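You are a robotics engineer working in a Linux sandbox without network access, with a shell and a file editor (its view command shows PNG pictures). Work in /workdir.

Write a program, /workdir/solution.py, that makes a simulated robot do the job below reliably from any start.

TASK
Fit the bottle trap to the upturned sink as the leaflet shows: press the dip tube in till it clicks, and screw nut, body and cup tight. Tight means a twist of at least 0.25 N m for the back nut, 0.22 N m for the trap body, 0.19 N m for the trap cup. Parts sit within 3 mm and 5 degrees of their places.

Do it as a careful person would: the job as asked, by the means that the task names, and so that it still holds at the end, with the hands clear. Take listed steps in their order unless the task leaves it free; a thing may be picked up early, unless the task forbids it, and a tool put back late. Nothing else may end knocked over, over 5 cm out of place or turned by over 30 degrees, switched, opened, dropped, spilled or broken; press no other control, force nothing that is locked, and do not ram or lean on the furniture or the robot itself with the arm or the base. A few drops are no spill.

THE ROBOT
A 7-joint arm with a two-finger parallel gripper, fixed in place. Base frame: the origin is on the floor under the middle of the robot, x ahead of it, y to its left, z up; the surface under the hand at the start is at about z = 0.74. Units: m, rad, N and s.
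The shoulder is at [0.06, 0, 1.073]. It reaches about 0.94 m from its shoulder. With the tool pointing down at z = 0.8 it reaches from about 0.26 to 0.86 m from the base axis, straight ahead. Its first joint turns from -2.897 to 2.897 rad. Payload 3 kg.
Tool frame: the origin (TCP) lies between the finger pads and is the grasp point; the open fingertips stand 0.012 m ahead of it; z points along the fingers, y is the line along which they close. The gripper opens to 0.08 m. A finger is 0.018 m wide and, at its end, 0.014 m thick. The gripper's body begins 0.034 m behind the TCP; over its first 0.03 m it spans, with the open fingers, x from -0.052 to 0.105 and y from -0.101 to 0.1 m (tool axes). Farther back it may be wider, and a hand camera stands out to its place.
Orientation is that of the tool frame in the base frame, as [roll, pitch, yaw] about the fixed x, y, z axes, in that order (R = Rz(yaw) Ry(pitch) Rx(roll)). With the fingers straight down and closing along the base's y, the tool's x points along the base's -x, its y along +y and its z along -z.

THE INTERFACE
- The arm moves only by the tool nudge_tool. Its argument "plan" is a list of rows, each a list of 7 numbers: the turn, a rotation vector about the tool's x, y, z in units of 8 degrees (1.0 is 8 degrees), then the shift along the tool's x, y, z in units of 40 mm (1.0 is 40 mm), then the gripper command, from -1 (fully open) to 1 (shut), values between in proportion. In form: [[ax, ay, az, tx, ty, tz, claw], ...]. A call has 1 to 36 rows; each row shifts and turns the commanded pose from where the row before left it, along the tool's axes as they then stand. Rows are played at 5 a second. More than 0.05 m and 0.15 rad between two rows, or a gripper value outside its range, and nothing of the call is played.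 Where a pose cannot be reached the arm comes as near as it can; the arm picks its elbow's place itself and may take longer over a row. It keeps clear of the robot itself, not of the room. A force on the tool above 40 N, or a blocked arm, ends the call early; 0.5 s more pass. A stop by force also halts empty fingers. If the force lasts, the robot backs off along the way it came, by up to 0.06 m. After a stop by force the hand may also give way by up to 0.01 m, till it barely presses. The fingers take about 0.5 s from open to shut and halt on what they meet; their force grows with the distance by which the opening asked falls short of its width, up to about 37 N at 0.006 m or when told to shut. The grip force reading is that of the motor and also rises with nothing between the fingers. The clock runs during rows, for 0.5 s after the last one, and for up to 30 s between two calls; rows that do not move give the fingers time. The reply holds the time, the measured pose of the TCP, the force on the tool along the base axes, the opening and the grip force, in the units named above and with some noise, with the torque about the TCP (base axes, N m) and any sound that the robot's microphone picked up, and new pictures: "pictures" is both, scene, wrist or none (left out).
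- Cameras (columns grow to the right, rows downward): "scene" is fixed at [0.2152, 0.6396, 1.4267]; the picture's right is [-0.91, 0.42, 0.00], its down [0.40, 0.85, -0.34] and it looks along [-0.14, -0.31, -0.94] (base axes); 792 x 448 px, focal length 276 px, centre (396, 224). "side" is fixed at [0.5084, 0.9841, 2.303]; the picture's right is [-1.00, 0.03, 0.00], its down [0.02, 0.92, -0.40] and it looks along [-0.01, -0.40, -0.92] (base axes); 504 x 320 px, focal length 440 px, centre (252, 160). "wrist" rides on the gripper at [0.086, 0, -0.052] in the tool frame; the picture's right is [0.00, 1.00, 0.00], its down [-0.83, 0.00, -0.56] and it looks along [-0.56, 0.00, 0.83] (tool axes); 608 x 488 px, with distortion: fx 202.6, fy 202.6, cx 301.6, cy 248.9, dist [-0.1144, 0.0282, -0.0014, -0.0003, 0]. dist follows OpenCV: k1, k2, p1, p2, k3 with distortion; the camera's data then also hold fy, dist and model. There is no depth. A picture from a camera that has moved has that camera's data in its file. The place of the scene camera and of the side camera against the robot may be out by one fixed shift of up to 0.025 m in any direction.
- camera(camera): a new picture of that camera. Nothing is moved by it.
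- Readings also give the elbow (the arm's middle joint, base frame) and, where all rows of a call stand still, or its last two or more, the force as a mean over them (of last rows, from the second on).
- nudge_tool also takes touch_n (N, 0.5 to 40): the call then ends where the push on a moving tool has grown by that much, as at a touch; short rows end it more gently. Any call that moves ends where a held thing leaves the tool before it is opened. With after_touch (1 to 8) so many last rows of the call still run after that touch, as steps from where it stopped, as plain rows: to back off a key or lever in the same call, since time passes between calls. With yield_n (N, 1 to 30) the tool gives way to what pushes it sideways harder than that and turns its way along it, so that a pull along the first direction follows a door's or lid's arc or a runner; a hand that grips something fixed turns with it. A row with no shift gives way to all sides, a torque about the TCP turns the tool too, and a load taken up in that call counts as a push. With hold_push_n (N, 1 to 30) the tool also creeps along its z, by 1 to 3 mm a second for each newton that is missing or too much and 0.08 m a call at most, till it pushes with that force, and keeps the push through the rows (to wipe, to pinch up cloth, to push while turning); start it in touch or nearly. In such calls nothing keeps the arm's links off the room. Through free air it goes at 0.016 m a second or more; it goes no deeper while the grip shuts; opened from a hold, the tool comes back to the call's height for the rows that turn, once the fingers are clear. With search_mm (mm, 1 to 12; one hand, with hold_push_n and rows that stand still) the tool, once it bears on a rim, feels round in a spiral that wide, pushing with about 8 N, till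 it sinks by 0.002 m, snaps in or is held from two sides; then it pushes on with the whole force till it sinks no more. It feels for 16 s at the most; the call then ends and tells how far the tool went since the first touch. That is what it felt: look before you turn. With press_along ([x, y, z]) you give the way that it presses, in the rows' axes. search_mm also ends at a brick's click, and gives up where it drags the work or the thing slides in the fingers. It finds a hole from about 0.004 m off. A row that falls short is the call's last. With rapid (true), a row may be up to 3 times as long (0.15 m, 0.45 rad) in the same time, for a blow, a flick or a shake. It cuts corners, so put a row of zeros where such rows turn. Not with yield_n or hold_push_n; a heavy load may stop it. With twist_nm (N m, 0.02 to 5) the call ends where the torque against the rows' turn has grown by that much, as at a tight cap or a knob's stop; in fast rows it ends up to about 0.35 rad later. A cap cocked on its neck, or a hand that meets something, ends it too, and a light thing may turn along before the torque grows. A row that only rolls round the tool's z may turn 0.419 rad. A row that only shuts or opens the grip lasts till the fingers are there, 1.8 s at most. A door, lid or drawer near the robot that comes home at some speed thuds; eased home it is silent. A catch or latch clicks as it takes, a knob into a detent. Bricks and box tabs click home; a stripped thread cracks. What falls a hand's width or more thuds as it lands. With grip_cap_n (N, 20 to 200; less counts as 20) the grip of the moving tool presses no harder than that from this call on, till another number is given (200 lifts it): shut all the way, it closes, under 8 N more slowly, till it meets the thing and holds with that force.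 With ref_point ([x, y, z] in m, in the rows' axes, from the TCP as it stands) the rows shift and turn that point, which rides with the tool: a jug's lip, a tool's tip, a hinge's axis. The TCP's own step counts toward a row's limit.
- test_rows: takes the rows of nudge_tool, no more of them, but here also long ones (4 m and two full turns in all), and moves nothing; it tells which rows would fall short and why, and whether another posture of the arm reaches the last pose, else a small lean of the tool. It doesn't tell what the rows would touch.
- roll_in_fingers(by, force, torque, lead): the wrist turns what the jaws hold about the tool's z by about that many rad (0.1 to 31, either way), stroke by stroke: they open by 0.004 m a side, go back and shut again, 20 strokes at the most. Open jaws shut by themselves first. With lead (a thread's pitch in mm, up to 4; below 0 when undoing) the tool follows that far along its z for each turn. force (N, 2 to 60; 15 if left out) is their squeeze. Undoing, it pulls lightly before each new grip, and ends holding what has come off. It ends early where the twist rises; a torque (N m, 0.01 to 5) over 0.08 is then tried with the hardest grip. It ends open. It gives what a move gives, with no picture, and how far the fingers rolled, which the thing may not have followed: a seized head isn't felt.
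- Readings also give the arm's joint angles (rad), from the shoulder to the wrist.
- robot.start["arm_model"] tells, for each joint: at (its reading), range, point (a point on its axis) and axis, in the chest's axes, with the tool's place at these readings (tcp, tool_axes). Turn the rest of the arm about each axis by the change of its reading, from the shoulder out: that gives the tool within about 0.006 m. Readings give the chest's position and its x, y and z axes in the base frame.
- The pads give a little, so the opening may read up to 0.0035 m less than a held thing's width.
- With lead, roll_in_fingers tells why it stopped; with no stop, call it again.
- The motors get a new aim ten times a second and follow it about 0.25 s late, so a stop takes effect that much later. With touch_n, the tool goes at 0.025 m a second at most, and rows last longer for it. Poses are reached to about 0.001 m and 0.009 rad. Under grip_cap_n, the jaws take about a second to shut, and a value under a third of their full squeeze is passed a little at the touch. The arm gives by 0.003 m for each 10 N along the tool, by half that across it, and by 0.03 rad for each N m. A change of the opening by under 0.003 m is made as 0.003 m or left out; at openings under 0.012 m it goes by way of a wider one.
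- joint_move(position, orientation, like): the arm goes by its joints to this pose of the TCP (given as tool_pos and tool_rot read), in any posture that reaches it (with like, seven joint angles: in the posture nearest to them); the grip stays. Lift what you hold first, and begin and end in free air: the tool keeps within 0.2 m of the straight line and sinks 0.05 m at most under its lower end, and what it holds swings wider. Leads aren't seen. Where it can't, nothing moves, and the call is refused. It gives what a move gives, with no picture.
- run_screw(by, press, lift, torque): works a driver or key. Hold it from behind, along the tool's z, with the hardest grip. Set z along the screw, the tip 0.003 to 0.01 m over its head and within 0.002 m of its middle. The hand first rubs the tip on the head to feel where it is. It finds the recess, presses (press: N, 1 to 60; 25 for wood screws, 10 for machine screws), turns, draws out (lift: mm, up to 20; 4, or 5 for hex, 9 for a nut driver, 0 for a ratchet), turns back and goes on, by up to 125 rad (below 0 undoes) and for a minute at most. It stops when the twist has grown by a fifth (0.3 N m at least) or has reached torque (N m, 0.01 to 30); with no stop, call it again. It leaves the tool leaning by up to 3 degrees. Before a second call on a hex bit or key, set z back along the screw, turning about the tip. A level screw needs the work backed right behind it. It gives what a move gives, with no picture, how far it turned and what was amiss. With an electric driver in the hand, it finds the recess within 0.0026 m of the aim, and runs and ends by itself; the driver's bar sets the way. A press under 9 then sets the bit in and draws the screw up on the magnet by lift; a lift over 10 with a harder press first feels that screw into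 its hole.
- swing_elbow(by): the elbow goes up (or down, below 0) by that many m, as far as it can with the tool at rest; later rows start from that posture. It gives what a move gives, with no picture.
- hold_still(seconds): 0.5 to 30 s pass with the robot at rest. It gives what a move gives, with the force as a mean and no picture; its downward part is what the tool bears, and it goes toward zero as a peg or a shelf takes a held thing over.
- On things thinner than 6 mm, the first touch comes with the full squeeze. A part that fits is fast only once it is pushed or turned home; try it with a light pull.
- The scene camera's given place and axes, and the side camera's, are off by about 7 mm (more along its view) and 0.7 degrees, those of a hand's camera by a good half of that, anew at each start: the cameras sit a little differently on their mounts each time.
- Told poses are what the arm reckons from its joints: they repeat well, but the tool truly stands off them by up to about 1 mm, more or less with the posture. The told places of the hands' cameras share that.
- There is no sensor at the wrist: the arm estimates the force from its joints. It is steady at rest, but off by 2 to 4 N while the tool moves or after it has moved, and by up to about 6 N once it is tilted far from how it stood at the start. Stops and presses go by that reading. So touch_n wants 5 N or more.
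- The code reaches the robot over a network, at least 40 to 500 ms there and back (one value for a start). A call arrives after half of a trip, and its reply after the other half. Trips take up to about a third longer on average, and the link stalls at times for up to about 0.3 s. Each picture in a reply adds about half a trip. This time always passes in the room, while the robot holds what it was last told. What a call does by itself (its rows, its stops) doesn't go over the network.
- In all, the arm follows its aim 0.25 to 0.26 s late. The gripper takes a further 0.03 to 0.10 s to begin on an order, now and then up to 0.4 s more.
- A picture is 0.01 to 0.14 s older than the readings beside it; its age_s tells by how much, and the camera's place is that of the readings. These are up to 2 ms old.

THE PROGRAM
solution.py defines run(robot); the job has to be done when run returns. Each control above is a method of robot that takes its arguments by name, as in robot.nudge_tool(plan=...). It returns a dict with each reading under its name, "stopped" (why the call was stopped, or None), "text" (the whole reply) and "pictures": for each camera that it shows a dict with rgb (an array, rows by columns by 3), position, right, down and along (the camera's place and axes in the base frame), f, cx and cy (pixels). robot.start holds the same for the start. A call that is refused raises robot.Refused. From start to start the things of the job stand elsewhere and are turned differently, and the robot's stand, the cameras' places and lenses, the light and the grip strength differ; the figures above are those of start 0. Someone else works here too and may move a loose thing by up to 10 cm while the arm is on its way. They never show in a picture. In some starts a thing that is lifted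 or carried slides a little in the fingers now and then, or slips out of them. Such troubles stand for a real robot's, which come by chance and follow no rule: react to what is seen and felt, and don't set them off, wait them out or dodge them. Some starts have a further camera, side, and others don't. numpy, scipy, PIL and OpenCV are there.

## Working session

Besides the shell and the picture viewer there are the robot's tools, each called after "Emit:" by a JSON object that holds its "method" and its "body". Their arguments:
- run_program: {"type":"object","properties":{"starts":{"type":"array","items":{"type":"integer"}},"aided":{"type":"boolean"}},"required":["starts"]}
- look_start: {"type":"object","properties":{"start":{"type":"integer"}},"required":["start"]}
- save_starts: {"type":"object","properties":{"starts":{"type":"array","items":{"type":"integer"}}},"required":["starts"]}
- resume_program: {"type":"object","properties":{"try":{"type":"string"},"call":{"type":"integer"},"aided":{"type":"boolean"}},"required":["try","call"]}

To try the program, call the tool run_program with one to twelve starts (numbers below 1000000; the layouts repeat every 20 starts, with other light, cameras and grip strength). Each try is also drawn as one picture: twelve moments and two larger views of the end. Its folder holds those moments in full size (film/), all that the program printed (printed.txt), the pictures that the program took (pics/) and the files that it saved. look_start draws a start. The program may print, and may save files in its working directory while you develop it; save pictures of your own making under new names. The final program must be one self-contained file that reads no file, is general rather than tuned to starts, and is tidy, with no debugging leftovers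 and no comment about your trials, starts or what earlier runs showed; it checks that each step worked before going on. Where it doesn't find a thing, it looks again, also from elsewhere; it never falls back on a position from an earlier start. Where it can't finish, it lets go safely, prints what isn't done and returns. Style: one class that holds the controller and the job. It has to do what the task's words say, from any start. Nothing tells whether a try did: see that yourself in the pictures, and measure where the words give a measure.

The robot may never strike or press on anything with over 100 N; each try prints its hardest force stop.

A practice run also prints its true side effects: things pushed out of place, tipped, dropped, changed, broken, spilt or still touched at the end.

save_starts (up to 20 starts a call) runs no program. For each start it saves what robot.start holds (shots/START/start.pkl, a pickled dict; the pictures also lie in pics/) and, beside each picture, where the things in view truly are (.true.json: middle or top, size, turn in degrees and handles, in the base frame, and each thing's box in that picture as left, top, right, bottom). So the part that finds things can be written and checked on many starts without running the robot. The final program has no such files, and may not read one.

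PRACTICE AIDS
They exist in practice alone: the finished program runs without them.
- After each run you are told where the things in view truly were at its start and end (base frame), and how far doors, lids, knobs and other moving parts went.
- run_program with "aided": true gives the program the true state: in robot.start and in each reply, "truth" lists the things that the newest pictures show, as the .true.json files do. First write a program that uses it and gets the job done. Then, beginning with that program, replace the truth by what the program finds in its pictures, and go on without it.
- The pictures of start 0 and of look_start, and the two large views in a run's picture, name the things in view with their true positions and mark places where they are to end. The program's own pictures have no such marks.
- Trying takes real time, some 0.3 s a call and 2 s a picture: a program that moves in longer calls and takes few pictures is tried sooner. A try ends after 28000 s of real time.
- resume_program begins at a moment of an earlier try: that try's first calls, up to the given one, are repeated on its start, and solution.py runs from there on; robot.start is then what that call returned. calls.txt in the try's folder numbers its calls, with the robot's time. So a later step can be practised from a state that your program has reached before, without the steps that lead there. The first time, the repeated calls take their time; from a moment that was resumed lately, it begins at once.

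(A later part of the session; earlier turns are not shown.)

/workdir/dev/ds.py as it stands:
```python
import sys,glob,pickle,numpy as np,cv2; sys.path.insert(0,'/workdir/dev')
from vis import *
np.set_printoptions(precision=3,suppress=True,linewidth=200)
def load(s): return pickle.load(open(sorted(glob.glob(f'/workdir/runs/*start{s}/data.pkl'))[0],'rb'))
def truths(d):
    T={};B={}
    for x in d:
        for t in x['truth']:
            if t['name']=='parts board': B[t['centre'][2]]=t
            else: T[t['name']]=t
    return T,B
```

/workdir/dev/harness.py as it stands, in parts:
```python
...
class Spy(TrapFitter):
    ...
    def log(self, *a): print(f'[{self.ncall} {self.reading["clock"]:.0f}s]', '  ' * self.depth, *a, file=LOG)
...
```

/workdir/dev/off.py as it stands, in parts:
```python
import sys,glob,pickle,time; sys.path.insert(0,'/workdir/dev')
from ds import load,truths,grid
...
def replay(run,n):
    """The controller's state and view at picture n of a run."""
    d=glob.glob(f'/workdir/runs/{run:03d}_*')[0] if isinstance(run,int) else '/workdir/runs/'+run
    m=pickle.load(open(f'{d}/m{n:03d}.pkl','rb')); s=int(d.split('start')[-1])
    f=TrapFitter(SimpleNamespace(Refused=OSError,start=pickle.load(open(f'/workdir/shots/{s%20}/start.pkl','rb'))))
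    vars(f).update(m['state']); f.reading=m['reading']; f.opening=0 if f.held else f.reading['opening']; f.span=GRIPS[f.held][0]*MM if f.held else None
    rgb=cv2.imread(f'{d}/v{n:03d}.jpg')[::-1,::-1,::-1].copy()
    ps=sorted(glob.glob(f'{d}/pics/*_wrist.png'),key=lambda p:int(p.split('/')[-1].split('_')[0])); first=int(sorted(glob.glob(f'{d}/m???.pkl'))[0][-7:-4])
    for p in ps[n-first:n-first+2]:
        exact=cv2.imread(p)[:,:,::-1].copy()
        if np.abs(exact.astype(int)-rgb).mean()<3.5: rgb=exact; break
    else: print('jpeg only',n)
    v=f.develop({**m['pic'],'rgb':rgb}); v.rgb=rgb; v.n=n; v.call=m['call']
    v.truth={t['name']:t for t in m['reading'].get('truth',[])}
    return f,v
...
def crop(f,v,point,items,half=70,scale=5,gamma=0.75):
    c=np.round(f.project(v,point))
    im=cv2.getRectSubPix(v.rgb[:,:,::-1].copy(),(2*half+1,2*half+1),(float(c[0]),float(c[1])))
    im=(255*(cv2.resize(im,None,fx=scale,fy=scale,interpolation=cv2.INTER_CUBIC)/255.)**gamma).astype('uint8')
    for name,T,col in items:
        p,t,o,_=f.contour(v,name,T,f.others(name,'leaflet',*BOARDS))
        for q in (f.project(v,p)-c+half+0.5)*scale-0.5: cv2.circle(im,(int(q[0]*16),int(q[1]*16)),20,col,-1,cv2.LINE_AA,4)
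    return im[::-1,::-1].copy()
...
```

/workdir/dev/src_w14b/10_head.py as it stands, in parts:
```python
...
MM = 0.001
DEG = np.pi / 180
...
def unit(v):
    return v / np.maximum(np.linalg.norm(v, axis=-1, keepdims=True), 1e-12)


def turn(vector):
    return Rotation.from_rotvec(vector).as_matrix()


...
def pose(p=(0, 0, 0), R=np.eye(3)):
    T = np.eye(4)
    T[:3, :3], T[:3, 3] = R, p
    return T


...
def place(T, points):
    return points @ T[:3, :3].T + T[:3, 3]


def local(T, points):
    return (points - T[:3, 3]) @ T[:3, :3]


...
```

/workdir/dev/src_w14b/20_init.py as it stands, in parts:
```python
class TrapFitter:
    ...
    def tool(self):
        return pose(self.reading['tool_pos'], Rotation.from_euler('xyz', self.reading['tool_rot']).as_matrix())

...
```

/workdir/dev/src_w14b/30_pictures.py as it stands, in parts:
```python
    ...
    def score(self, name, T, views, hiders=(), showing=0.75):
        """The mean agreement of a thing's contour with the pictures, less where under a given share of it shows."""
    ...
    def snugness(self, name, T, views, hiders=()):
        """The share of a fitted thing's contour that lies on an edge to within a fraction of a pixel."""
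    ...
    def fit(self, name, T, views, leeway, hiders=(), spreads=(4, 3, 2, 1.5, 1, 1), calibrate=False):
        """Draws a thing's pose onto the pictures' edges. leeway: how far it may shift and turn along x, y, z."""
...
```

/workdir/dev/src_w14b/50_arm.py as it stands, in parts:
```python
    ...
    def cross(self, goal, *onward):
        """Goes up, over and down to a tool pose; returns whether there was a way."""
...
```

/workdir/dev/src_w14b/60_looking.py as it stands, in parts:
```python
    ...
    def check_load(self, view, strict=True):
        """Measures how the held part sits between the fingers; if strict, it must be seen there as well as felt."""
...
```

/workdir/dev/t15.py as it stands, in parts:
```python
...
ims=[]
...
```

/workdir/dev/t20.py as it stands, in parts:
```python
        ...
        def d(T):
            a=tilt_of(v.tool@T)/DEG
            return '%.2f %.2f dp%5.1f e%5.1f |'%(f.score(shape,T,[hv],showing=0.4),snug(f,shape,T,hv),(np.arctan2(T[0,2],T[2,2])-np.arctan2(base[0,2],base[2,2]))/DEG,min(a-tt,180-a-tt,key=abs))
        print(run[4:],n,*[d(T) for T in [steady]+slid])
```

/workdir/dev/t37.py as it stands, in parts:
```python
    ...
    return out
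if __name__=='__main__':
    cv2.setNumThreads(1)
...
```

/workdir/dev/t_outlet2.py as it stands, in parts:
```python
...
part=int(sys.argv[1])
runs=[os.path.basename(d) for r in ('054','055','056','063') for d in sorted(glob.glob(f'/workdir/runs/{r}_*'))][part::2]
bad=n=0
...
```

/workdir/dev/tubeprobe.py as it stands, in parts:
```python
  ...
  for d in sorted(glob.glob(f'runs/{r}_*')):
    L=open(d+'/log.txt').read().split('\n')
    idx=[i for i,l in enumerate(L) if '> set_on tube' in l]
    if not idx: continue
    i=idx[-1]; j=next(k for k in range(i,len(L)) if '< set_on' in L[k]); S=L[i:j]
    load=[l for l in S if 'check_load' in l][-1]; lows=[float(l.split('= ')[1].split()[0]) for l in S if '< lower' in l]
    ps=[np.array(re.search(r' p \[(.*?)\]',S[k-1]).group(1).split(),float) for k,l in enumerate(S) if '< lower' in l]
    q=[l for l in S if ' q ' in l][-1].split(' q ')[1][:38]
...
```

```bash
cd /workdir; ls runs/065_start118/o*tube*; cat > dev/tb1.py <<'E'
import sys; sys.path.insert(0,'/workdir/dev')
from off import *
def tube_pics(run):
    d='/workdir/runs/'+run; out=[]
    for p in sorted(glob.glob(d+'/m???.pkl')):
        m=pickle.load(open(p,'rb'))
        if m['state']['held']=='tube': out.append(int(p[-7:-4]))
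    return out
if __name__=='__main__':
    run=sys.argv[1]; ns=tube_pics(run); print(ns); ims=[]
    for n in ns[-4:]:
        f,v=replay(run,n); f.check_load(v); T=f.things['tube']
        print(n,f.load[:3,3]*1000,f.load[:3,2]*100)
        im=crop(f,v,place(T,40*MM*Z),[('tube',T,(0,255,0))],half=110,scale=3); ims.append(im)
    cv2.imwrite('/workdir/dev/t.png',np.vstack([np.hstack(ims[:2]),np.hstack(ims[2:])]))
E
python dev/tb1.py 065_start118
```

```text
runs/065_start118/o044_loose_tube.jpg
runs/065_start118/o045_loose_tube.jpg
runs/065_start118/o046_load_tube.jpg
runs/065_start118/o047_load_tube.jpg
runs/065_start118/o048_load_tube.jpg
runs/065_start118/o049_loose_tube.jpg
runs/065_start118/o050_loose_tube.jpg
runs/065_start118/o051_load_tube.jpg
runs/065_start118/o052_load_tube.jpg
runs/065_start118/o053_load_tube.jpg
runs/065_start118/o054_load_tube.jpg
[73, 74, 75, 79, 80, 81, 82]
79 [78.58  1.11 48.89] [-89.07  -2.16 -45.4 ]
80 [78.59  1.09 48.89] [-89.08  -2.09 -45.4 ]
81 [76.87  1.95 48.88] [-89.02  -3.81 -45.4 ]
82 [76.73  2.11 48.88] [-89.01  -4.12 -45.4 ]
```

View /workdir/dev/t.png

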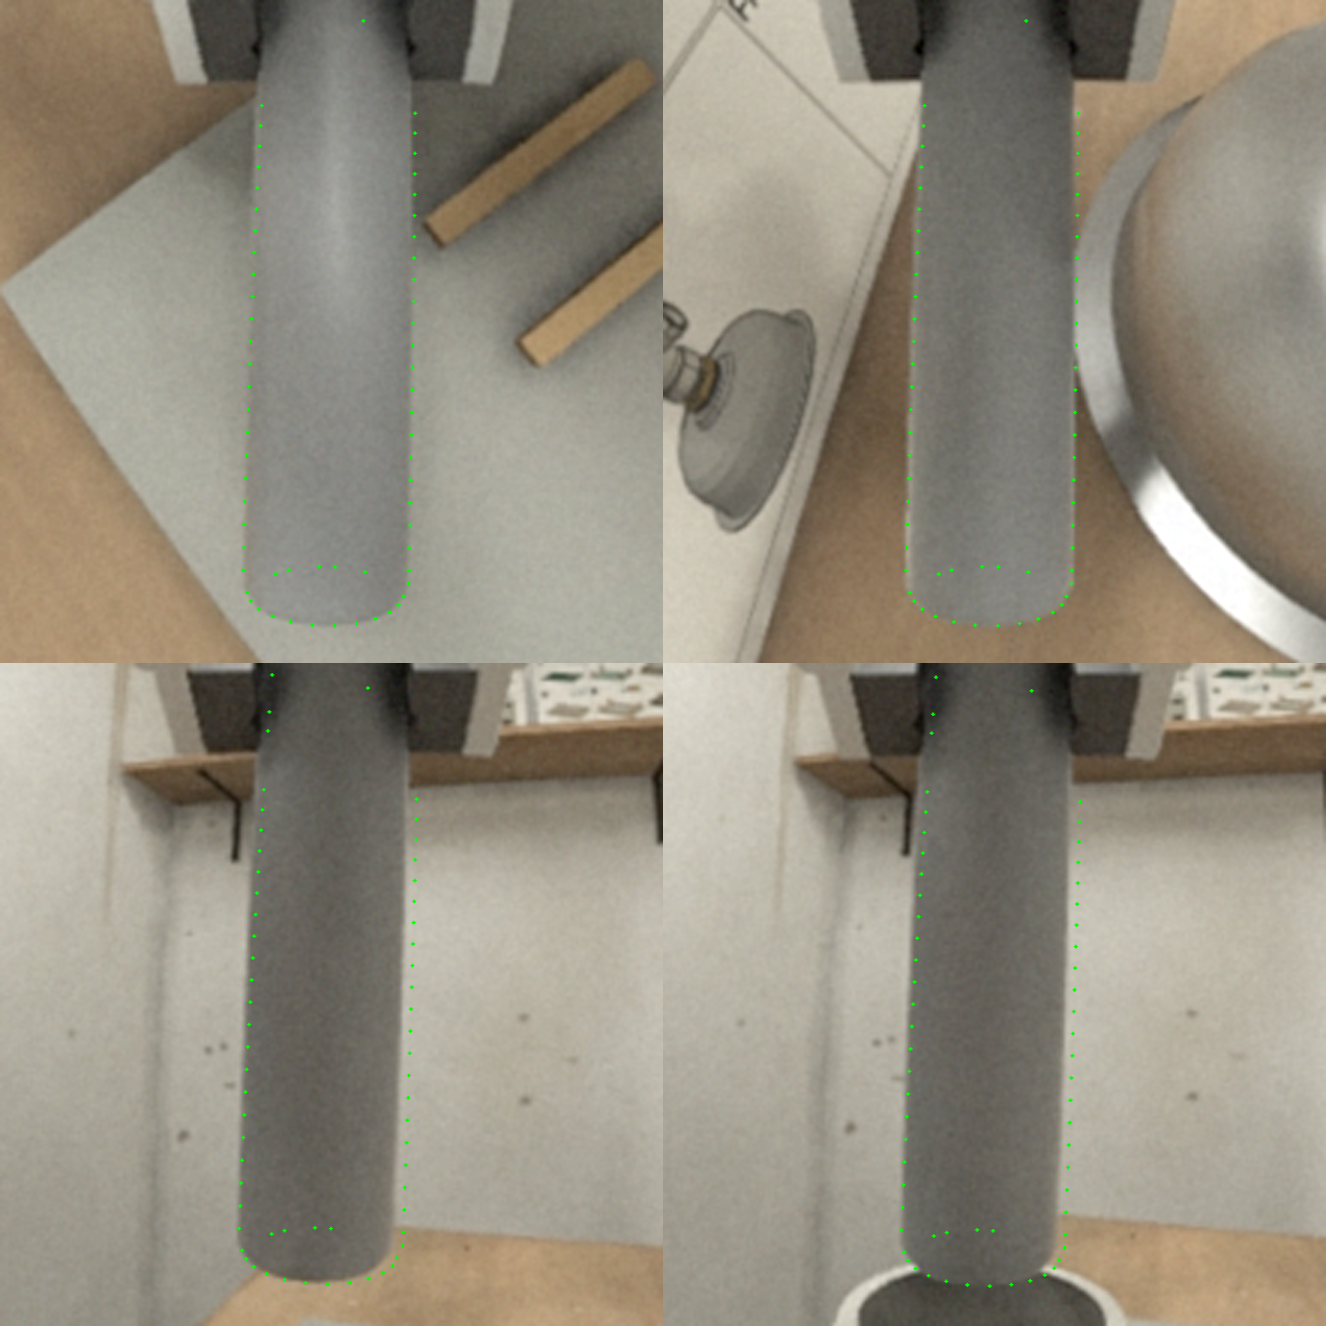

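```bash
cd /workdir; cat > dev/tb2.py <<'E'
import sys,re; sys.path.insert(0,'/workdir/dev')
from off import *
from tb1 import tube_pics
from multiprocessing import Pool
def needed(d):
    L=open(d+'/log.txt').read().split('\n')
    idx=[i for i,l in enumerate(L) if '> set_on tube' in l]
    i=idx[-1]; j=next(k for k in range(i,len(L)) if '< set_on' in L[k]); S=L[i:j]
    ps=[np.array(re.search(r' p \[(.*?)\]',S[k-1]).group(1).split(),float) for k,l in enumerate(S) if '< lower' in l]
    return len(ps),(ps[-1]-ps[0])[:2]
def job(d):
    run=d.split('/')[-1]
    try: cnt,off=needed(d)
    except Exception as e: return run+' none'
    ns=tube_pics(run); s=f'{run[:3]}:{run[9:]:>3} n{cnt:2d} '
    f,v=replay(run,ns[-1]); f.check_load(v); used=f.load.copy()
    out=unit(v.tool[:3,2]*(X+Y)); side=v.tool[:3,1]
    s+='need out %4.1f side %4.1f |'%(-off@out[:2],-off@side[:2])
    for n in ns[-4:]:
        f,v=replay(run,n); views=[SimpleNamespace(**{**vars(v),'tool':np.eye(4)})]
        T=f.fit('tube',f.load,views,(2*MM,0.2*MM,0.3*MM,0.02,0.1,0.05),spreads=(4,3,2,1.5,1,1,1))
        e=(T[:3,3]-used[:3,3]); o=unit(np.cross(Y,used[:3,2])); o*=np.sign(o[2])
        s+=' [%4.1f %4.1f %4.1f sn %.2f/%.2f]'%(e@o*1000,e[1]*1000,e@used[:3,2]*1000,f.snugness('tube',T,views),f.snugness('tube',used,views))
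    return s
if __name__=='__main__':
    ds=[d for r in sys.argv[1:] for d in sorted(glob.glob(f'/workdir/runs/{r}_*'))]
    with Pool(4) as p:
        for s in p.imap(job,ds): print(s)
E
nproc; OMP_NUM_THREADS=1 python dev/tb2.py 055 056 063 065 2>&1 | grep -v 'jpeg only'
```

```text
2
055: 62 n 1 need out  0.0 side  0.0 | [ 0.8 -0.1 -0.1 sn 0.59/0.55] [-1.4 -0.0  0.3 sn 0.57/0.64] [-1.6 -0.3  0.3 sn 0.57/0.50] [-1.5 -0.3  0.2 sn 0.58/0.51]
055: 63 n16 need out  1.5 side  0.3 | [-0.9  0.6 -1.3 sn 0.31/0.14] [-2.8  0.0  0.6 sn 0.32/0.23] [-3.1 -0.3  0.9 sn 0.37/0.31] [-3.0 -0.3  0.7 sn 0.38/0.31]
055: 64 n 1 need out  0.0 side  0.0 | [-0.9 -0.1  0.3 sn 0.45/0.42] [-1.8  0.6  0.4 sn 0.47/0.33] [-1.1  0.2  0.3 sn 0.52/0.51] [-1.0  0.1  0.2 sn 0.55/0.54]
055: 65 n 1 need out  0.0 side  0.0 | [-1.7 -0.3 -0.0 sn 0.44/0.33] [-1.6  0.2 -0.0 sn 0.62/0.57] [-1.0  0.0 -0.0 sn 0.59/0.56] [-1.0  0.1 -0.0 sn 0.57/0.54]
055: 66 n 1 need out  0.0 side  0.0 | [-0.7 -0.0 -0.0 sn 0.31/0.31] [-1.0 -0.1  0.2 sn 0.49/0.50] [-1.0  0.1  0.2 sn 0.57/0.53] [-1.1  0.1  0.1 sn 0.55/0.48]
055: 67 n 1 need out  0.0 side  0.0 | [-1.4  0.3 -0.0 sn 0.39/0.35] [-1.7  0.1  0.0 sn 0.49/0.34] [-1.0 -0.1 -0.1 sn 0.57/0.51] [-1.1 -0.1  0.1 sn 0.56/0.53]
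055: 68 n 1 need out  0.0 side  0.0 | [ 0.7 -0.1 -0.1 sn 0.22/0.18] [ 0.5  0.0 -0.1 sn 0.31/0.27] [-3.0 -1.3  1.0 sn 0.34/0.26] [-2.9 -1.3  0.9 sn 0.37/0.26]
055: 69 n 4 need out -1.7 side -0.2 | [-8.0 -0.2  2.4 sn 0.40/0.11] [-9.2  0.7  4.0 sn 0.36/0.60] [-9.5  0.7  4.2 sn 0.37/0.63] [-0.4 -0.0  0.2 sn 0.67/0.65]
055: 70 n28 need out  3.0 side -2.2 | [-2.1 -0.8 -1.1 sn 0.42/0.14] [-2.7 -0.4  0.5 sn 0.32/0.17] [-3.2  0.4  0.7 sn 0.45/0.39] [-3.3 -2.1  0.7 sn 0.45/0.37]
055: 71 n 1 need out  0.0 side  0.0 | [-0.5 -0.1  0.1 sn 0.50/0.47] [-0.8 -0.0  0.2 sn 0.63/0.57] [-0.5 -0.1  0.1 sn 0.69/0.61] [-0.6 -0.0  0.1 sn 0.68/0.62]
055: 72 n 1 need out  0.0 side  0.0 | [-0.7  0.2  0.1 sn 0.40/0.39] [-2.1 -0.1  0.4 sn 0.61/0.51] [-1.7 -0.3  0.4 sn 0.59/0.57] [-1.8 -0.3  0.3 sn 0.59/0.57]
055: 73 n 1 need out  0.0 side  0.0 | [-1.7  0.3  0.2 sn 0.24/0.22] [-1.7  0.5  0.2 sn 0.43/0.31] [-1.4  0.3  0.2 sn 0.48/0.40] [-1.5  0.3  0.1 sn 0.48/0.38]
056: 74 n 1 need out  0.0 side  0.0 | [-0.6  0.1  0.1 sn 0.45/0.39] [-1.0 -0.2  0.2 sn 0.52/0.42] [-0.6 -0.0  0.2 sn 0.62/0.53] [-0.6 -0.0  0.1 sn 0.62/0.53]
056: 75 n 1 need out  0.0 side  0.0 | [-0.5 -0.1 -0.2 sn 0.46/0.36] [-1.0  0.1 -0.0 sn 0.61/0.43] [-0.8 -0.1  0.1 sn 0.56/0.54] [-0.9 -0.1  0.1 sn 0.53/0.50]
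056: 76 n 1 need out  0.0 side  0.0 | [-0.3 -0.1  0.1 sn 0.43/0.32] [ 0.1  0.0 -0.0 sn 0.60/0.56] [-0.2  0.0  0.1 sn 0.74/0.67] [-0.2  0.0  0.0 sn 0.72/0.65]
056: 77 n 1 need out  0.0 side  0.0 | [-1.0 -0.1 -0.1 sn 0.44/0.22] [-0.9 -0.1 -0.1 sn 0.54/0.29] [-0.0 -0.0 -0.1 sn 0.67/0.54] [-0.0  0.0 -0.1 sn 0.64/0.53]
056: 78 n16 need out  2.0 side -0.8 | [-1.2  0.6  0.2 sn 0.40/0.29] [-1.3  0.7  0.1 sn 0.51/0.23] [-3.5 -0.4  0.5 sn 0.40/0.32] [-3.5 -0.4  0.5 sn 0.41/0.29]
056: 79 n 1 need out  0.0 side  0.0 | [-0.3  0.0  0.1 sn 0.23/0.22] [-1.7  0.1  0.4 sn 0.46/0.29] [-0.9  0.1  0.2 sn 0.51/0.35] [-1.1 -0.3  0.2 sn 0.50/0.34]
056: 80 n 1 need out  0.0 side  0.0 | [ 0.1  0.3  0.0 sn 0.41/0.33] [ 0.5  0.1 -0.1 sn 0.58/0.51] [ 0.3  0.1  0.0 sn 0.64/0.60] [ 0.2  0.0 -0.1 sn 0.65/0.63]
056: 81 n 1 need out  0.0 side  0.0 | [-1.2  0.2  0.0 sn 0.38/0.26] [-1.1  0.1 -0.0 sn 0.65/0.59] [-0.7  0.1 -0.1 sn 0.63/0.56] [-0.7  0.1 -0.1 sn 0.61/0.53]
056: 82 n 1 need out  0.0 side  0.0 | [ 0.7  0.0 -0.1 sn 0.53/0.49] [-1.3  0.1  0.3 sn 0.55/0.54] [-1.2 -0.1  0.3 sn 0.59/0.53] [-1.3 -0.1  0.2 sn 0.61/0.56]
056: 83 n17 need out  1.9 side  0.5 | [-0.4  0.4  1.1 sn 0.45/0.25] [-1.4  0.4  1.4 sn 0.58/0.30] [ 3.1  0.8 -0.6 sn 0.24/0.27] [ 0.8  0.2 -0.1 sn 0.31/0.27]
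056: 84 n 1 need out  0.0 side  0.0 | [ 1.3 -0.2 -0.2 sn 0.43/0.33] [-2.2  0.3  0.5 sn 0.40/0.37] [ 1.3  0.1 -0.2 sn 0.58/0.43] [-0.8 -0.0  0.2 sn 0.49/0.44]
056: 85 n 1 need out  0.0 side  0.0 | [-0.4 -0.0 -0.0 sn 0.33/0.30] [-0.3 -0.0 -0.1 sn 0.57/0.50] [ 0.1 -0.0 -0.1 sn 0.68/0.65] [ 0.0 -0.0 -0.0 sn 0.68/0.65]
063_start100 none
063:101 n 2 need out  1.7 side  1.0 | [-1.2  0.5 -0.5 sn 0.37/0.19] [-1.0  0.4 -0.4 sn 0.61/0.34] [-1.8 -0.3 -0.0 sn 0.52/0.28] [-2.3  0.6  0.1 sn 0.41/0.29]
063:102 n 1 need out  0.0 side  0.0 | [-8.5 -0.1  1.8 sn 0.57/0.07] [-10.7 -1.8  4.4 sn 0.41/0.71] [-10.8 -1.8  4.3 sn 0.42/0.74] [ 0.1  0.0 -0.0 sn 0.74/0.74]
063:103 n 1 need out  0.0 side  0.0 | [-0.3 -0.2  0.1 sn 0.24/0.19] [-1.2 -0.0  0.4 sn 0.49/0.34] [-0.1  0.1  0.1 sn 0.50/0.32] [-0.3  0.2  0.0 sn 0.49/0.32]
063:104 n 1 need out  0.0 side  0.0 | [ 0.1 -0.2  0.1 sn 0.57/0.53] [ 0.4  0.3 -0.2 sn 0.57/0.51] [ 0.1 -0.0  0.0 sn 0.71/0.69] [ 0.0  0.0  0.0 sn 0.75/0.72]
063:105 n 1 need out  0.0 side  0.0 | [-0.9 -0.1  0.2 sn 0.32/0.29] [-0.9  0.0  0.2 sn 0.63/0.50] [-0.1 -0.1  0.0 sn 0.67/0.55] [-0.1 -0.1 -0.0 sn 0.68/0.56]
063:106 n 1 need out  0.0 side  0.0 | [-0.3  0.1  0.0 sn 0.22/0.22] [-1.0  0.1  0.4 sn 0.50/0.43] [-0.2  0.2  0.1 sn 0.64/0.50] [-0.3  0.1  0.0 sn 0.59/0.52]
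063:107 n 1 need out  0.0 side  0.0 | [ 0.0 -0.0 -0.0 sn 0.50/0.49] [-0.4  0.1  0.1 sn 0.64/0.51] [-0.2 -0.0  0.0 sn 0.72/0.65] [-0.2 -0.0  0.0 sn 0.71/0.64]
063:108 n 1 need out  0.0 side  0.0 | [-1.8 -0.8  0.2 sn 0.19/0.14] [-1.8 -0.1  0.2 sn 0.31/0.22] [ 1.0 -0.1 -0.2 sn 0.42/0.31] [ 1.1 -0.1 -0.3 sn 0.38/0.28]
063:109 n 1 need out  0.0 side  0.0 | [-1.9  0.4  0.4 sn 0.35/0.29] [-2.4  0.4  0.6 sn 0.49/0.37] [-1.3 -0.0  0.3 sn 0.55/0.49] [-1.5  0.1  0.3 sn 0.54/0.48]
063: 98 n 2 need out  1.1 side  0.3 | [-0.5  0.5 -1.0 sn 0.51/0.23] [-2.0  0.6 -0.5 sn 0.69/0.32] [-2.3 -0.2  0.6 sn 0.47/0.43] [-2.3 -0.2  0.5 sn 0.46/0.43]
063: 99 n16 need out  2.3 side -0.2 | [-6.1  0.5  1.6 sn 0.44/0.03] [-6.3  0.4  1.6 sn 0.46/0.09] [ 1.0  0.4  0.8 sn 0.20/0.54] [ 1.4  0.4 -0.4 sn 0.57/0.52]
065:110 n 1 need out  0.0 side  0.0 | [ 0.1  0.3 -0.0 sn 0.39/0.32] [-0.6  0.3  0.1 sn 0.63/0.31] [ 0.1 -0.0 -0.0 sn 0.65/0.52] [ 0.0 -0.1 -0.1 sn 0.61/0.49]
065:111 n 5 need out -0.7 side -1.4 | [-1.5 -0.5  0.5 sn 0.25/0.16] [-1.1 -0.3  0.4 sn 0.42/0.31] [-1.0 -0.5  0.5 sn 0.39/0.28] [-1.7 -0.8  0.5 sn 0.49/0.30]
065:112 n 1 need out  0.0 side  0.0 | [-0.1 -0.1 -0.0 sn 0.39/0.35] [-0.8 -0.0  0.1 sn 0.49/0.42] [-0.0  0.0  0.1 sn 0.66/0.58] [-0.0  0.0  0.0 sn 0.63/0.53]
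065:113 n27 need out  1.8 side -0.6 | [-0.8  1.3 -1.1 sn 0.22/0.02] [-1.8  1.5 -0.8 sn 0.29/0.09] [-3.0 -0.4  0.4 sn 0.38/0.27] [-3.1 -0.4  0.5 sn 0.34/0.24]
065:114 n 1 need out  0.0 side  0.0 | [-0.4 -0.0  0.1 sn 0.39/0.34] [-1.1 -0.0  0.3 sn 0.46/0.38] [-0.5 -0.0  0.2 sn 0.69/0.58] [-0.6  0.0  0.1 sn 0.63/0.57]
065:115 n26 need out  2.9 side -0.9 | [-2.0  0.9 -0.8 sn 0.43/0.17] [-2.8 -0.2  0.1 sn 0.27/0.19] [-2.7  2.2  0.3 sn 0.32/0.29] [-2.7 -0.5  0.3 sn 0.38/0.26]
065:116 n 1 need out  0.0 side  0.0 | [-1.0  0.1  0.2 sn 0.34/0.34] [-1.2 -0.2  0.3 sn 0.50/0.50] [-0.8 -0.0  0.2 sn 0.60/0.58] [-0.8 -0.1  0.1 sn 0.58/0.56]
065:117 n 1 need out  0.0 side  0.0 | [-1.2  0.2 -0.0 sn 0.45/0.31] [-1.1 -0.1 -0.0 sn 0.51/0.32] [-0.2  0.0 -0.1 sn 0.67/0.54] [-0.2  0.0 -0.0 sn 0.61/0.49]
065:118 n28 need out  4.1 side -1.3 | [-0.9 -1.0 -1.6 sn 0.37/0.09] [-2.9 -1.3 -1.1 sn 0.50/0.13] [-4.9 -0.8  0.9 sn 0.16/0.13] [-4.8 -0.8  0.9 sn 0.16/0.11]
065:119 n 1 need out  0.0 side  0.0 | [-0.1 -0.1  0.0 sn 0.54/0.55] [-0.4 -0.3  0.1 sn 0.52/0.49] [-0.7 -0.0  0.2 sn 0.57/0.54] [-0.8 -0.0  0.1 sn 0.56/0.52]
065:120 n 1 need out  0.0 side  0.0 | [-1.4 -0.2  0.4 sn 0.42/0.36] [-1.3  0.2  0.3 sn 0.31/0.32] [-1.0 -0.1  0.3 sn 0.44/0.46] [-1.2 -0.1  0.2 sn 0.44/0.44]
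065:121 n 2 need out  2.0 side -0.0 | [-0.4 -0.8 -0.4 sn 0.30/0.16] [-2.5 -0.2  0.0 sn 0.51/0.50] [-4.1  0.4  0.5 sn 0.47/0.35] [-4.0  0.4  0.4 sn 0.46/0.33]
```

```bash
cd /workdir; cat > dev/tb3.py <<'E'
import sys,re; sys.path.insert(0,'/workdir/dev')
from off import *
from tb1 import tube_pics
run=sys.argv[1]; ns=tube_pics(run); ims=[]
f0,v0=replay(run,ns[-3]); f0.check_load(v0); base=f0.load.copy()
f,v=replay(run,ns[-1]); views=[SimpleNamespace(**{**vars(v),'tool':np.eye(4)})]; hv=views[0]
for ang in (-6,-4,-2,0,2,4,6):
    G=pose(R=turn(Y*ang*DEG))@base
    T=f.fit('tube',G,views,(1*MM,0.2*MM,0.1*MM,0.003,0.001,0.02))
    print(ang,T[:3,3]*1000,T[:3,2]*100,'%.2f %.2f'%(f.snugness('tube',T,views),f.score('tube',T,views,showing=0.4)))
    if ang in(-4,-2,0,4): ims.append(crop(f,hv,place(base,40*MM*Z),[('tube',T,(0,255,0))],half=110,scale=3))
cv2.imwrite('/workdir/dev/t.png',np.vstack([np.hstack(ims[:2]),np.hstack(ims[2:])]))
E
python dev/tb3.py 065_start118
```

```text
-6 [74.92  3.08 56.83] [-83.67  -5.84 -54.46] 0.13 0.47
-4 [75.5   3.07 54.25] [-85.52  -5.9  -51.5 ] 0.18 0.44
-2 [76.18  2.4  51.6 ] [-87.34  -4.62 -48.48] 0.10 0.31
0 [76.96  1.86 48.88] [-89.03  -3.52 -45.4 ] 0.08 0.26
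2 [80.88  1.46 46.12] [-90.59  -2.68 -42.26] 0.13 0.29
4 [82.58  0.76 43.29] [-92.04  -1.14 -39.07] 0.20 0.30
6 [84.25  0.05 40.41] [-93.36   0.07 -35.84] 0.26 0.38
```

View /workdir/dev/t.png

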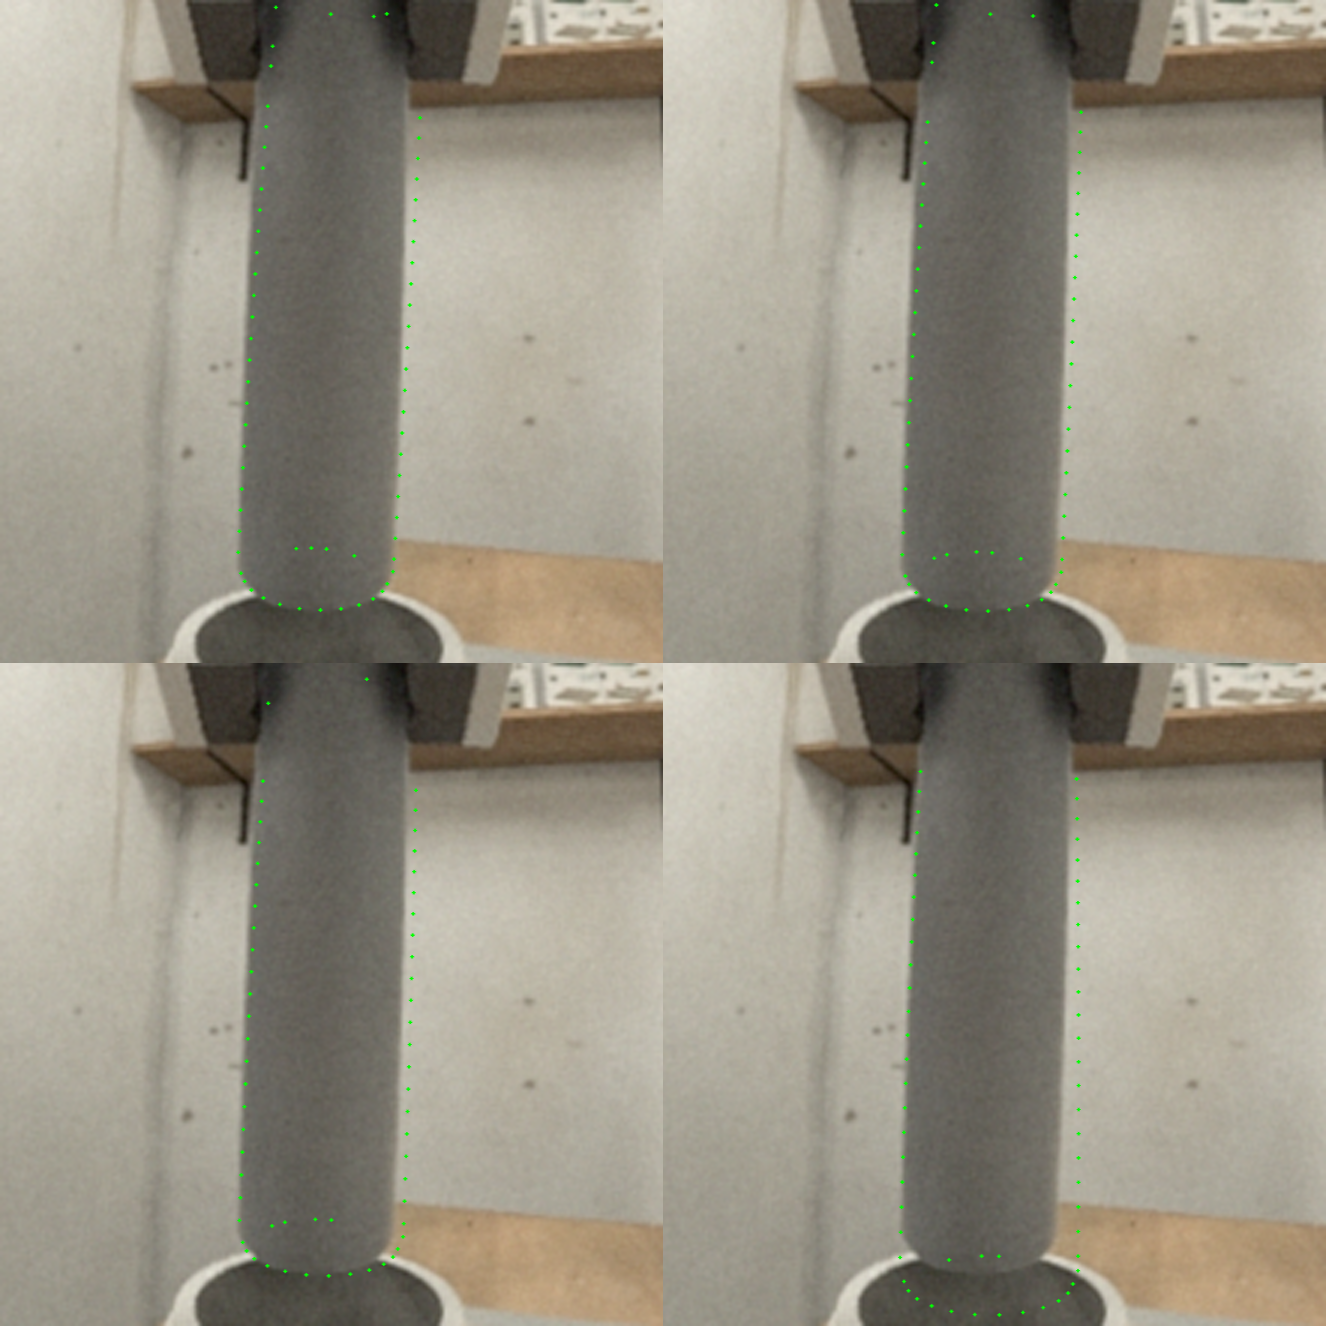

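```bash
cd /workdir; cat > dev/tb4.py <<'E'
import sys,re; sys.path.insert(0,'/workdir/dev')
from off import *
from tb1 import tube_pics
from tb2 import needed
from multiprocessing import Pool
def pfit(f,T,views,leeway,spreads):
    sh=f.shapes['tube']; keep=sh.centre; sh.centre=local(T,np.zeros(3))
    try: return f.fit('tube',T,views,leeway,spreads=spreads)
    finally: sh.centre=keep
def job(d):
    run=d.split('/')[-1]
    try: cnt,off=needed(d)
    except Exception as e: return run+' none'
    ns=tube_pics(run); s=f'{run[:3]}:{run[9:]:>3} n{cnt:2d} '
    f,v=replay(run,ns[-1]); f.check_load(v); used=f.load.copy()
    out=unit(v.tool[:3,2]*(X+Y)); side=v.tool[:3,1]
    s+='need out %4.1f side %4.1f |'%(-off@out[:2],-off@side[:2])
    for n in ns[-3:]:
        f,v=replay(run,n); views=[SimpleNamespace(**{**vars(v),'tool':np.eye(4)})]
        T=pfit(f,f.load,views,(1.5*MM,0.7*MM,0.7*MM,0.03,0.05,0.03),(6,4,3,2,1.5,1,1))
        # where the real bottom would land when the believed one is lowered along its believed axis
        e=(T[:3,3]-used[:3,3]); o=unit(np.cross(Y,used[:3,2])); o*=np.sign(o[2])
        s+=' [%4.1f %4.1f %4.1f sn %.2f/%.2f]'%(e@o*1000,e[1]*1000,e@used[:3,2]*1000,f.snugness('tube',T,views),f.snugness('tube',used,views))
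    g=local(T,np.zeros(3)); s+=' pad y %.1f'%(place(T,g[2]*Z)[1]*1000)
    return s
if __name__=='__main__':
    ds=[d for r in sys.argv[1:] for d in sorted(glob.glob(f'/workdir/runs/{r}_*'))]
    with Pool(2) as p:
        for s in p.imap(job,ds): print(s)
E
OMP_NUM_THREADS=1 python dev/tb4.py 055 056 063 065 2>&1 | grep -v 'jpeg only'
```

```text
055: 62 n 1 need out  0.0 side  0.0 | [ 1.2 -0.1 -0.4 sn 0.69/0.64] [ 1.8  0.1 -0.6 sn 0.73/0.50] [ 1.7  0.1 -0.7 sn 0.72/0.51] pad y 0.2
055: 63 n16 need out  1.5 side  0.3 | [ 3.5  0.8 -1.3 sn 0.43/0.23] [ 4.6  0.8 -1.5 sn 0.64/0.31] [ 4.2  0.8 -1.5 sn 0.59/0.31] pad y 0.3
055: 64 n 1 need out  0.0 side  0.0 | [ 2.2  0.2 -0.8 sn 0.54/0.33] [ 1.2  0.1 -0.4 sn 0.73/0.51] [ 1.5  0.1 -0.6 sn 0.73/0.54] pad y -0.1
055: 65 n 1 need out  0.0 side  0.0 | [ 0.6 -0.1 -0.2 sn 0.61/0.57] [ 0.9 -0.0 -0.2 sn 0.74/0.56] [ 0.9 -0.0 -0.2 sn 0.73/0.54] pad y 0.1
055: 66 n 1 need out  0.0 side  0.0 | [ 1.0 -0.1 -0.4 sn 0.49/0.50] [ 1.6  0.0 -0.5 sn 0.74/0.53] [ 1.5  0.0 -0.6 sn 0.68/0.48] pad y 0.2
055: 67 n 1 need out  0.0 side  0.0 | [ 0.7 -0.2 -0.4 sn 0.50/0.34] [ 1.1 -0.1 -0.5 sn 0.75/0.51] [ 1.0 -0.1 -0.5 sn 0.69/0.53] pad y 0.3
055: 68 n 1 need out  0.0 side  0.0 | [ 1.6  0.1 -0.7 sn 0.52/0.27] [ 2.1 -0.2 -0.9 sn 0.67/0.26] [ 2.2 -0.2 -1.0 sn 0.65/0.26] pad y -0.0
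055: 69 n 4 need out -1.7 side -0.2 | [-1.2 -0.1  0.9 sn 0.66/0.60] [-1.7 -0.1  1.0 sn 0.58/0.63] [-0.4 -0.0  0.2 sn 0.66/0.65] pad y 0.0
055: 70 n28 need out  3.0 side -2.2 | [ 3.9 -1.0 -1.1 sn 0.51/0.17] [ 5.0 -0.9 -1.4 sn 0.77/0.39] [ 4.8 -0.8 -1.5 sn 0.72/0.37] pad y -0.1
055: 71 n 1 need out  0.0 side  0.0 | [ 0.9 -0.1 -0.2 sn 0.66/0.57] [ 1.1 -0.0 -0.3 sn 0.80/0.61] [ 1.2 -0.0 -0.4 sn 0.80/0.62] pad y 0.1
055: 72 n 1 need out  0.0 side  0.0 | [-1.0 -0.1  0.4 sn 0.60/0.51] [ 1.7  0.2 -0.7 sn 0.73/0.57] [ 1.7  0.1 -0.7 sn 0.71/0.57] pad y 0.1
055: 73 n 1 need out  0.0 side  0.0 | [ 2.2  0.0 -0.7 sn 0.41/0.31] [ 1.1  0.1 -0.5 sn 0.64/0.40] [ 1.2  0.1 -0.5 sn 0.58/0.38] pad y 0.1
056: 74 n 1 need out  0.0 side  0.0 | [ 1.3  0.1 -0.5 sn 0.56/0.42] [ 1.3  0.0 -0.4 sn 0.76/0.53] [ 1.2 -0.0 -0.5 sn 0.71/0.53] pad y -0.0
056: 75 n 1 need out  0.0 side  0.0 | [-0.9  0.0 -0.1 sn 0.62/0.43] [ 1.1  0.1 -0.4 sn 0.70/0.54] [ 1.1  0.0 -0.5 sn 0.67/0.50] pad y -0.2
056: 76 n 1 need out  0.0 side  0.0 | [ 1.2  0.1 -0.3 sn 0.65/0.56] [ 0.6  0.0 -0.2 sn 0.78/0.67] [ 0.5  0.0 -0.2 sn 0.74/0.65] pad y 0.1
056: 77 n 1 need out  0.0 side  0.0 | [-0.1 -0.2 -0.2 sn 0.55/0.29] [ 0.8 -0.0 -0.3 sn 0.75/0.54] [ 0.8  0.0 -0.3 sn 0.70/0.53] pad y 0.1
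056: 78 n16 need out  2.0 side -0.8 | [-0.6  0.7 -0.0 sn 0.46/0.23] [ 4.0  0.5 -1.2 sn 0.72/0.32] [ 3.8  0.5 -1.2 sn 0.67/0.29] pad y 0.0
056: 79 n 1 need out  0.0 side  0.0 | [ 0.5  0.2 -0.2 sn 0.48/0.29] [ 1.6 -0.1 -0.5 sn 0.68/0.35] [ 1.4 -0.2 -0.5 sn 0.63/0.34] pad y -0.1
056: 80 n 1 need out  0.0 side  0.0 | [ 0.4  0.1 -0.1 sn 0.57/0.51] [ 0.3  0.1 -0.0 sn 0.65/0.60] [ 0.2  0.0 -0.1 sn 0.66/0.63] pad y 0.1
056: 81 n 1 need out  0.0 side  0.0 | [ 0.2  0.1 -0.2 sn 0.66/0.59] [ 0.5 -0.0 -0.3 sn 0.78/0.56] [ 0.6 -0.0 -0.3 sn 0.71/0.53] pad y -0.0
056: 82 n 1 need out  0.0 side  0.0 | [ 1.2 -0.0 -0.4 sn 0.60/0.54] [ 1.4  0.1 -0.5 sn 0.70/0.53] [ 1.3  0.1 -0.6 sn 0.69/0.56] pad y 0.3
056: 83 n17 need out  1.9 side  0.5 | [ 0.6  0.5  0.9 sn 0.49/0.30] [ 4.2  0.8 -1.3 sn 0.53/0.27] [ 4.5  0.8 -1.5 sn 0.52/0.27] pad y 0.3
056: 84 n 1 need out  0.0 side  0.0 | [ 1.5 -0.1 -0.6 sn 0.41/0.37] [ 1.7  0.0 -0.6 sn 0.69/0.43] [ 1.6  0.0 -0.7 sn 0.69/0.44] pad y 0.1
056: 85 n 1 need out  0.0 side  0.0 | [ 0.5 -0.0 -0.2 sn 0.58/0.50] [ 0.4 -0.0 -0.1 sn 0.70/0.65] [ 0.4 -0.0 -0.1 sn 0.69/0.65] pad y 0.2
063_start100 none
063:101 n 2 need out  1.7 side  1.0 | [ 0.4  0.3 -0.7 sn 0.65/0.34] [ 0.2 -0.3 -0.1 sn 0.62/0.28] [ 2.2  0.0 -0.5 sn 0.63/0.29] pad y 0.1
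063:102 n 1 need out  0.0 side  0.0 | [ 0.2 -0.0  0.1 sn 0.75/0.71] [-0.7 -0.2  0.3 sn 0.64/0.74] [ 0.1  0.0 -0.0 sn 0.74/0.74] pad y 0.1
063:103 n 1 need out  0.0 side  0.0 | [-0.4 -0.0  0.2 sn 0.52/0.34] [ 1.3  0.2 -0.4 sn 0.76/0.32] [ 1.3  0.2 -0.5 sn 0.74/0.32] pad y 0.0
063:104 n 1 need out  0.0 side  0.0 | [-1.0 -0.1  0.4 sn 0.54/0.51] [-0.3 -0.0  0.2 sn 0.72/0.69] [-0.3 -0.0  0.1 sn 0.76/0.72] pad y 0.2
063:105 n 1 need out  0.0 side  0.0 | [-0.2  0.1  0.0 sn 0.66/0.50] [ 0.6  0.0 -0.2 sn 0.75/0.55] [ 0.7  0.0 -0.3 sn 0.74/0.56] pad y 0.0
063:106 n 1 need out  0.0 side  0.0 | [-0.5 -0.0  0.2 sn 0.50/0.43] [ 0.9  0.1 -0.3 sn 0.70/0.50] [ 0.8  0.1 -0.4 sn 0.66/0.52] pad y 0.0
063:107 n 1 need out  0.0 side  0.0 | [ 0.9  0.2 -0.3 sn 0.73/0.51] [ 0.3  0.0 -0.1 sn 0.75/0.65] [ 0.3 -0.0 -0.1 sn 0.73/0.64] pad y 0.1
063:108 n 1 need out  0.0 side  0.0 | [ 0.2  0.2 -0.3 sn 0.43/0.22] [ 1.2 -0.1 -0.5 sn 0.61/0.31] [ 1.3 -0.1 -0.6 sn 0.58/0.28] pad y 0.1
063:109 n 1 need out  0.0 side  0.0 | [ 2.1 -0.4 -0.7 sn 0.54/0.37] [ 1.5  0.0 -0.6 sn 0.74/0.49] [ 1.6 -0.0 -0.7 sn 0.77/0.48] pad y 0.0
063: 98 n 2 need out  1.1 side  0.3 | [-0.9  0.6 -0.9 sn 0.61/0.32] [ 3.5  0.6 -1.3 sn 0.74/0.43] [ 3.0  0.5 -1.2 sn 0.71/0.43] pad y -0.3
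063: 99 n16 need out  2.3 side -0.2 | [-3.2  0.4  0.6 sn 0.56/0.09] [ 2.2  0.4 -0.1 sn 0.39/0.54] [ 0.7  0.2 -0.1 sn 0.54/0.52] pad y 0.1
065:110 n 1 need out  0.0 side  0.0 | [-0.1  0.3 -0.0 sn 0.69/0.31] [ 1.0  0.0 -0.3 sn 0.71/0.52] [ 1.0  0.0 -0.3 sn 0.65/0.49] pad y 0.1
065:111 n 5 need out -0.7 side -1.4 | [ 0.7 -0.2 -0.3 sn 0.57/0.31] [ 1.7 -0.3 -0.6 sn 0.75/0.28] [ 1.9 -0.3 -0.8 sn 0.74/0.30] pad y -0.1
065:112 n 1 need out  0.0 side  0.0 | [-1.6 -0.1  0.2 sn 0.53/0.42] [ 0.6  0.0 -0.1 sn 0.72/0.58] [ 0.6  0.0 -0.1 sn 0.67/0.53] pad y -0.0
065:113 n27 need out  1.8 side -0.6 | [ 1.5  1.2 -1.7 sn 0.44/0.09] [ 5.6  1.1 -1.7 sn 0.62/0.27] [ 5.2  1.0 -1.5 sn 0.58/0.24] pad y 0.2
065:114 n 1 need out  0.0 side  0.0 | [ 1.3  0.2 -0.3 sn 0.51/0.38] [ 0.9 -0.0 -0.2 sn 0.77/0.58] [ 1.0 -0.0 -0.4 sn 0.75/0.57] pad y 0.2
065:115 n26 need out  2.9 side -0.9 | [ 4.0  1.2 -0.8 sn 0.38/0.19] [ 5.4  1.2 -1.2 sn 0.72/0.29] [ 5.3  1.1 -1.1 sn 0.64/0.26] pad y 0.1
065:116 n 1 need out  0.0 side  0.0 | [ 1.4  0.1 -0.5 sn 0.63/0.50] [ 0.9  0.0 -0.3 sn 0.69/0.58] [ 0.9  0.0 -0.4 sn 0.69/0.56] pad y 0.1
065:117 n 1 need out  0.0 side  0.0 | [ 0.0 -0.1 -0.2 sn 0.51/0.32] [ 0.6 -0.1 -0.3 sn 0.72/0.54] [ 0.7 -0.1 -0.3 sn 0.66/0.49] pad y 0.3
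065:118 n28 need out  4.1 side -1.3 | [-1.6 -1.0 -1.4 sn 0.44/0.13] [ 5.9  1.0 -1.7 sn 0.66/0.13] [ 5.2  1.0 -1.6 sn 0.56/0.11] pad y -0.2
065:119 n 1 need out  0.0 side  0.0 | [ 1.0 -0.2 -0.4 sn 0.62/0.49] [ 1.3 -0.0 -0.4 sn 0.76/0.54] [ 1.3 -0.0 -0.5 sn 0.75/0.52] pad y -0.0
065:120 n 1 need out  0.0 side  0.0 | [ 1.4 -0.0 -0.6 sn 0.39/0.32] [ 1.3 -0.0 -0.6 sn 0.62/0.46] [ 1.2 -0.0 -0.7 sn 0.61/0.44] pad y 0.0
065:121 n 2 need out  2.0 side -0.0 | [ 1.3  0.1 -0.5 sn 0.63/0.50] [ 2.8 -0.2 -0.7 sn 0.62/0.35] [ 2.7 -0.2 -0.7 sn 0.60/0.33] pad y -0.3
```

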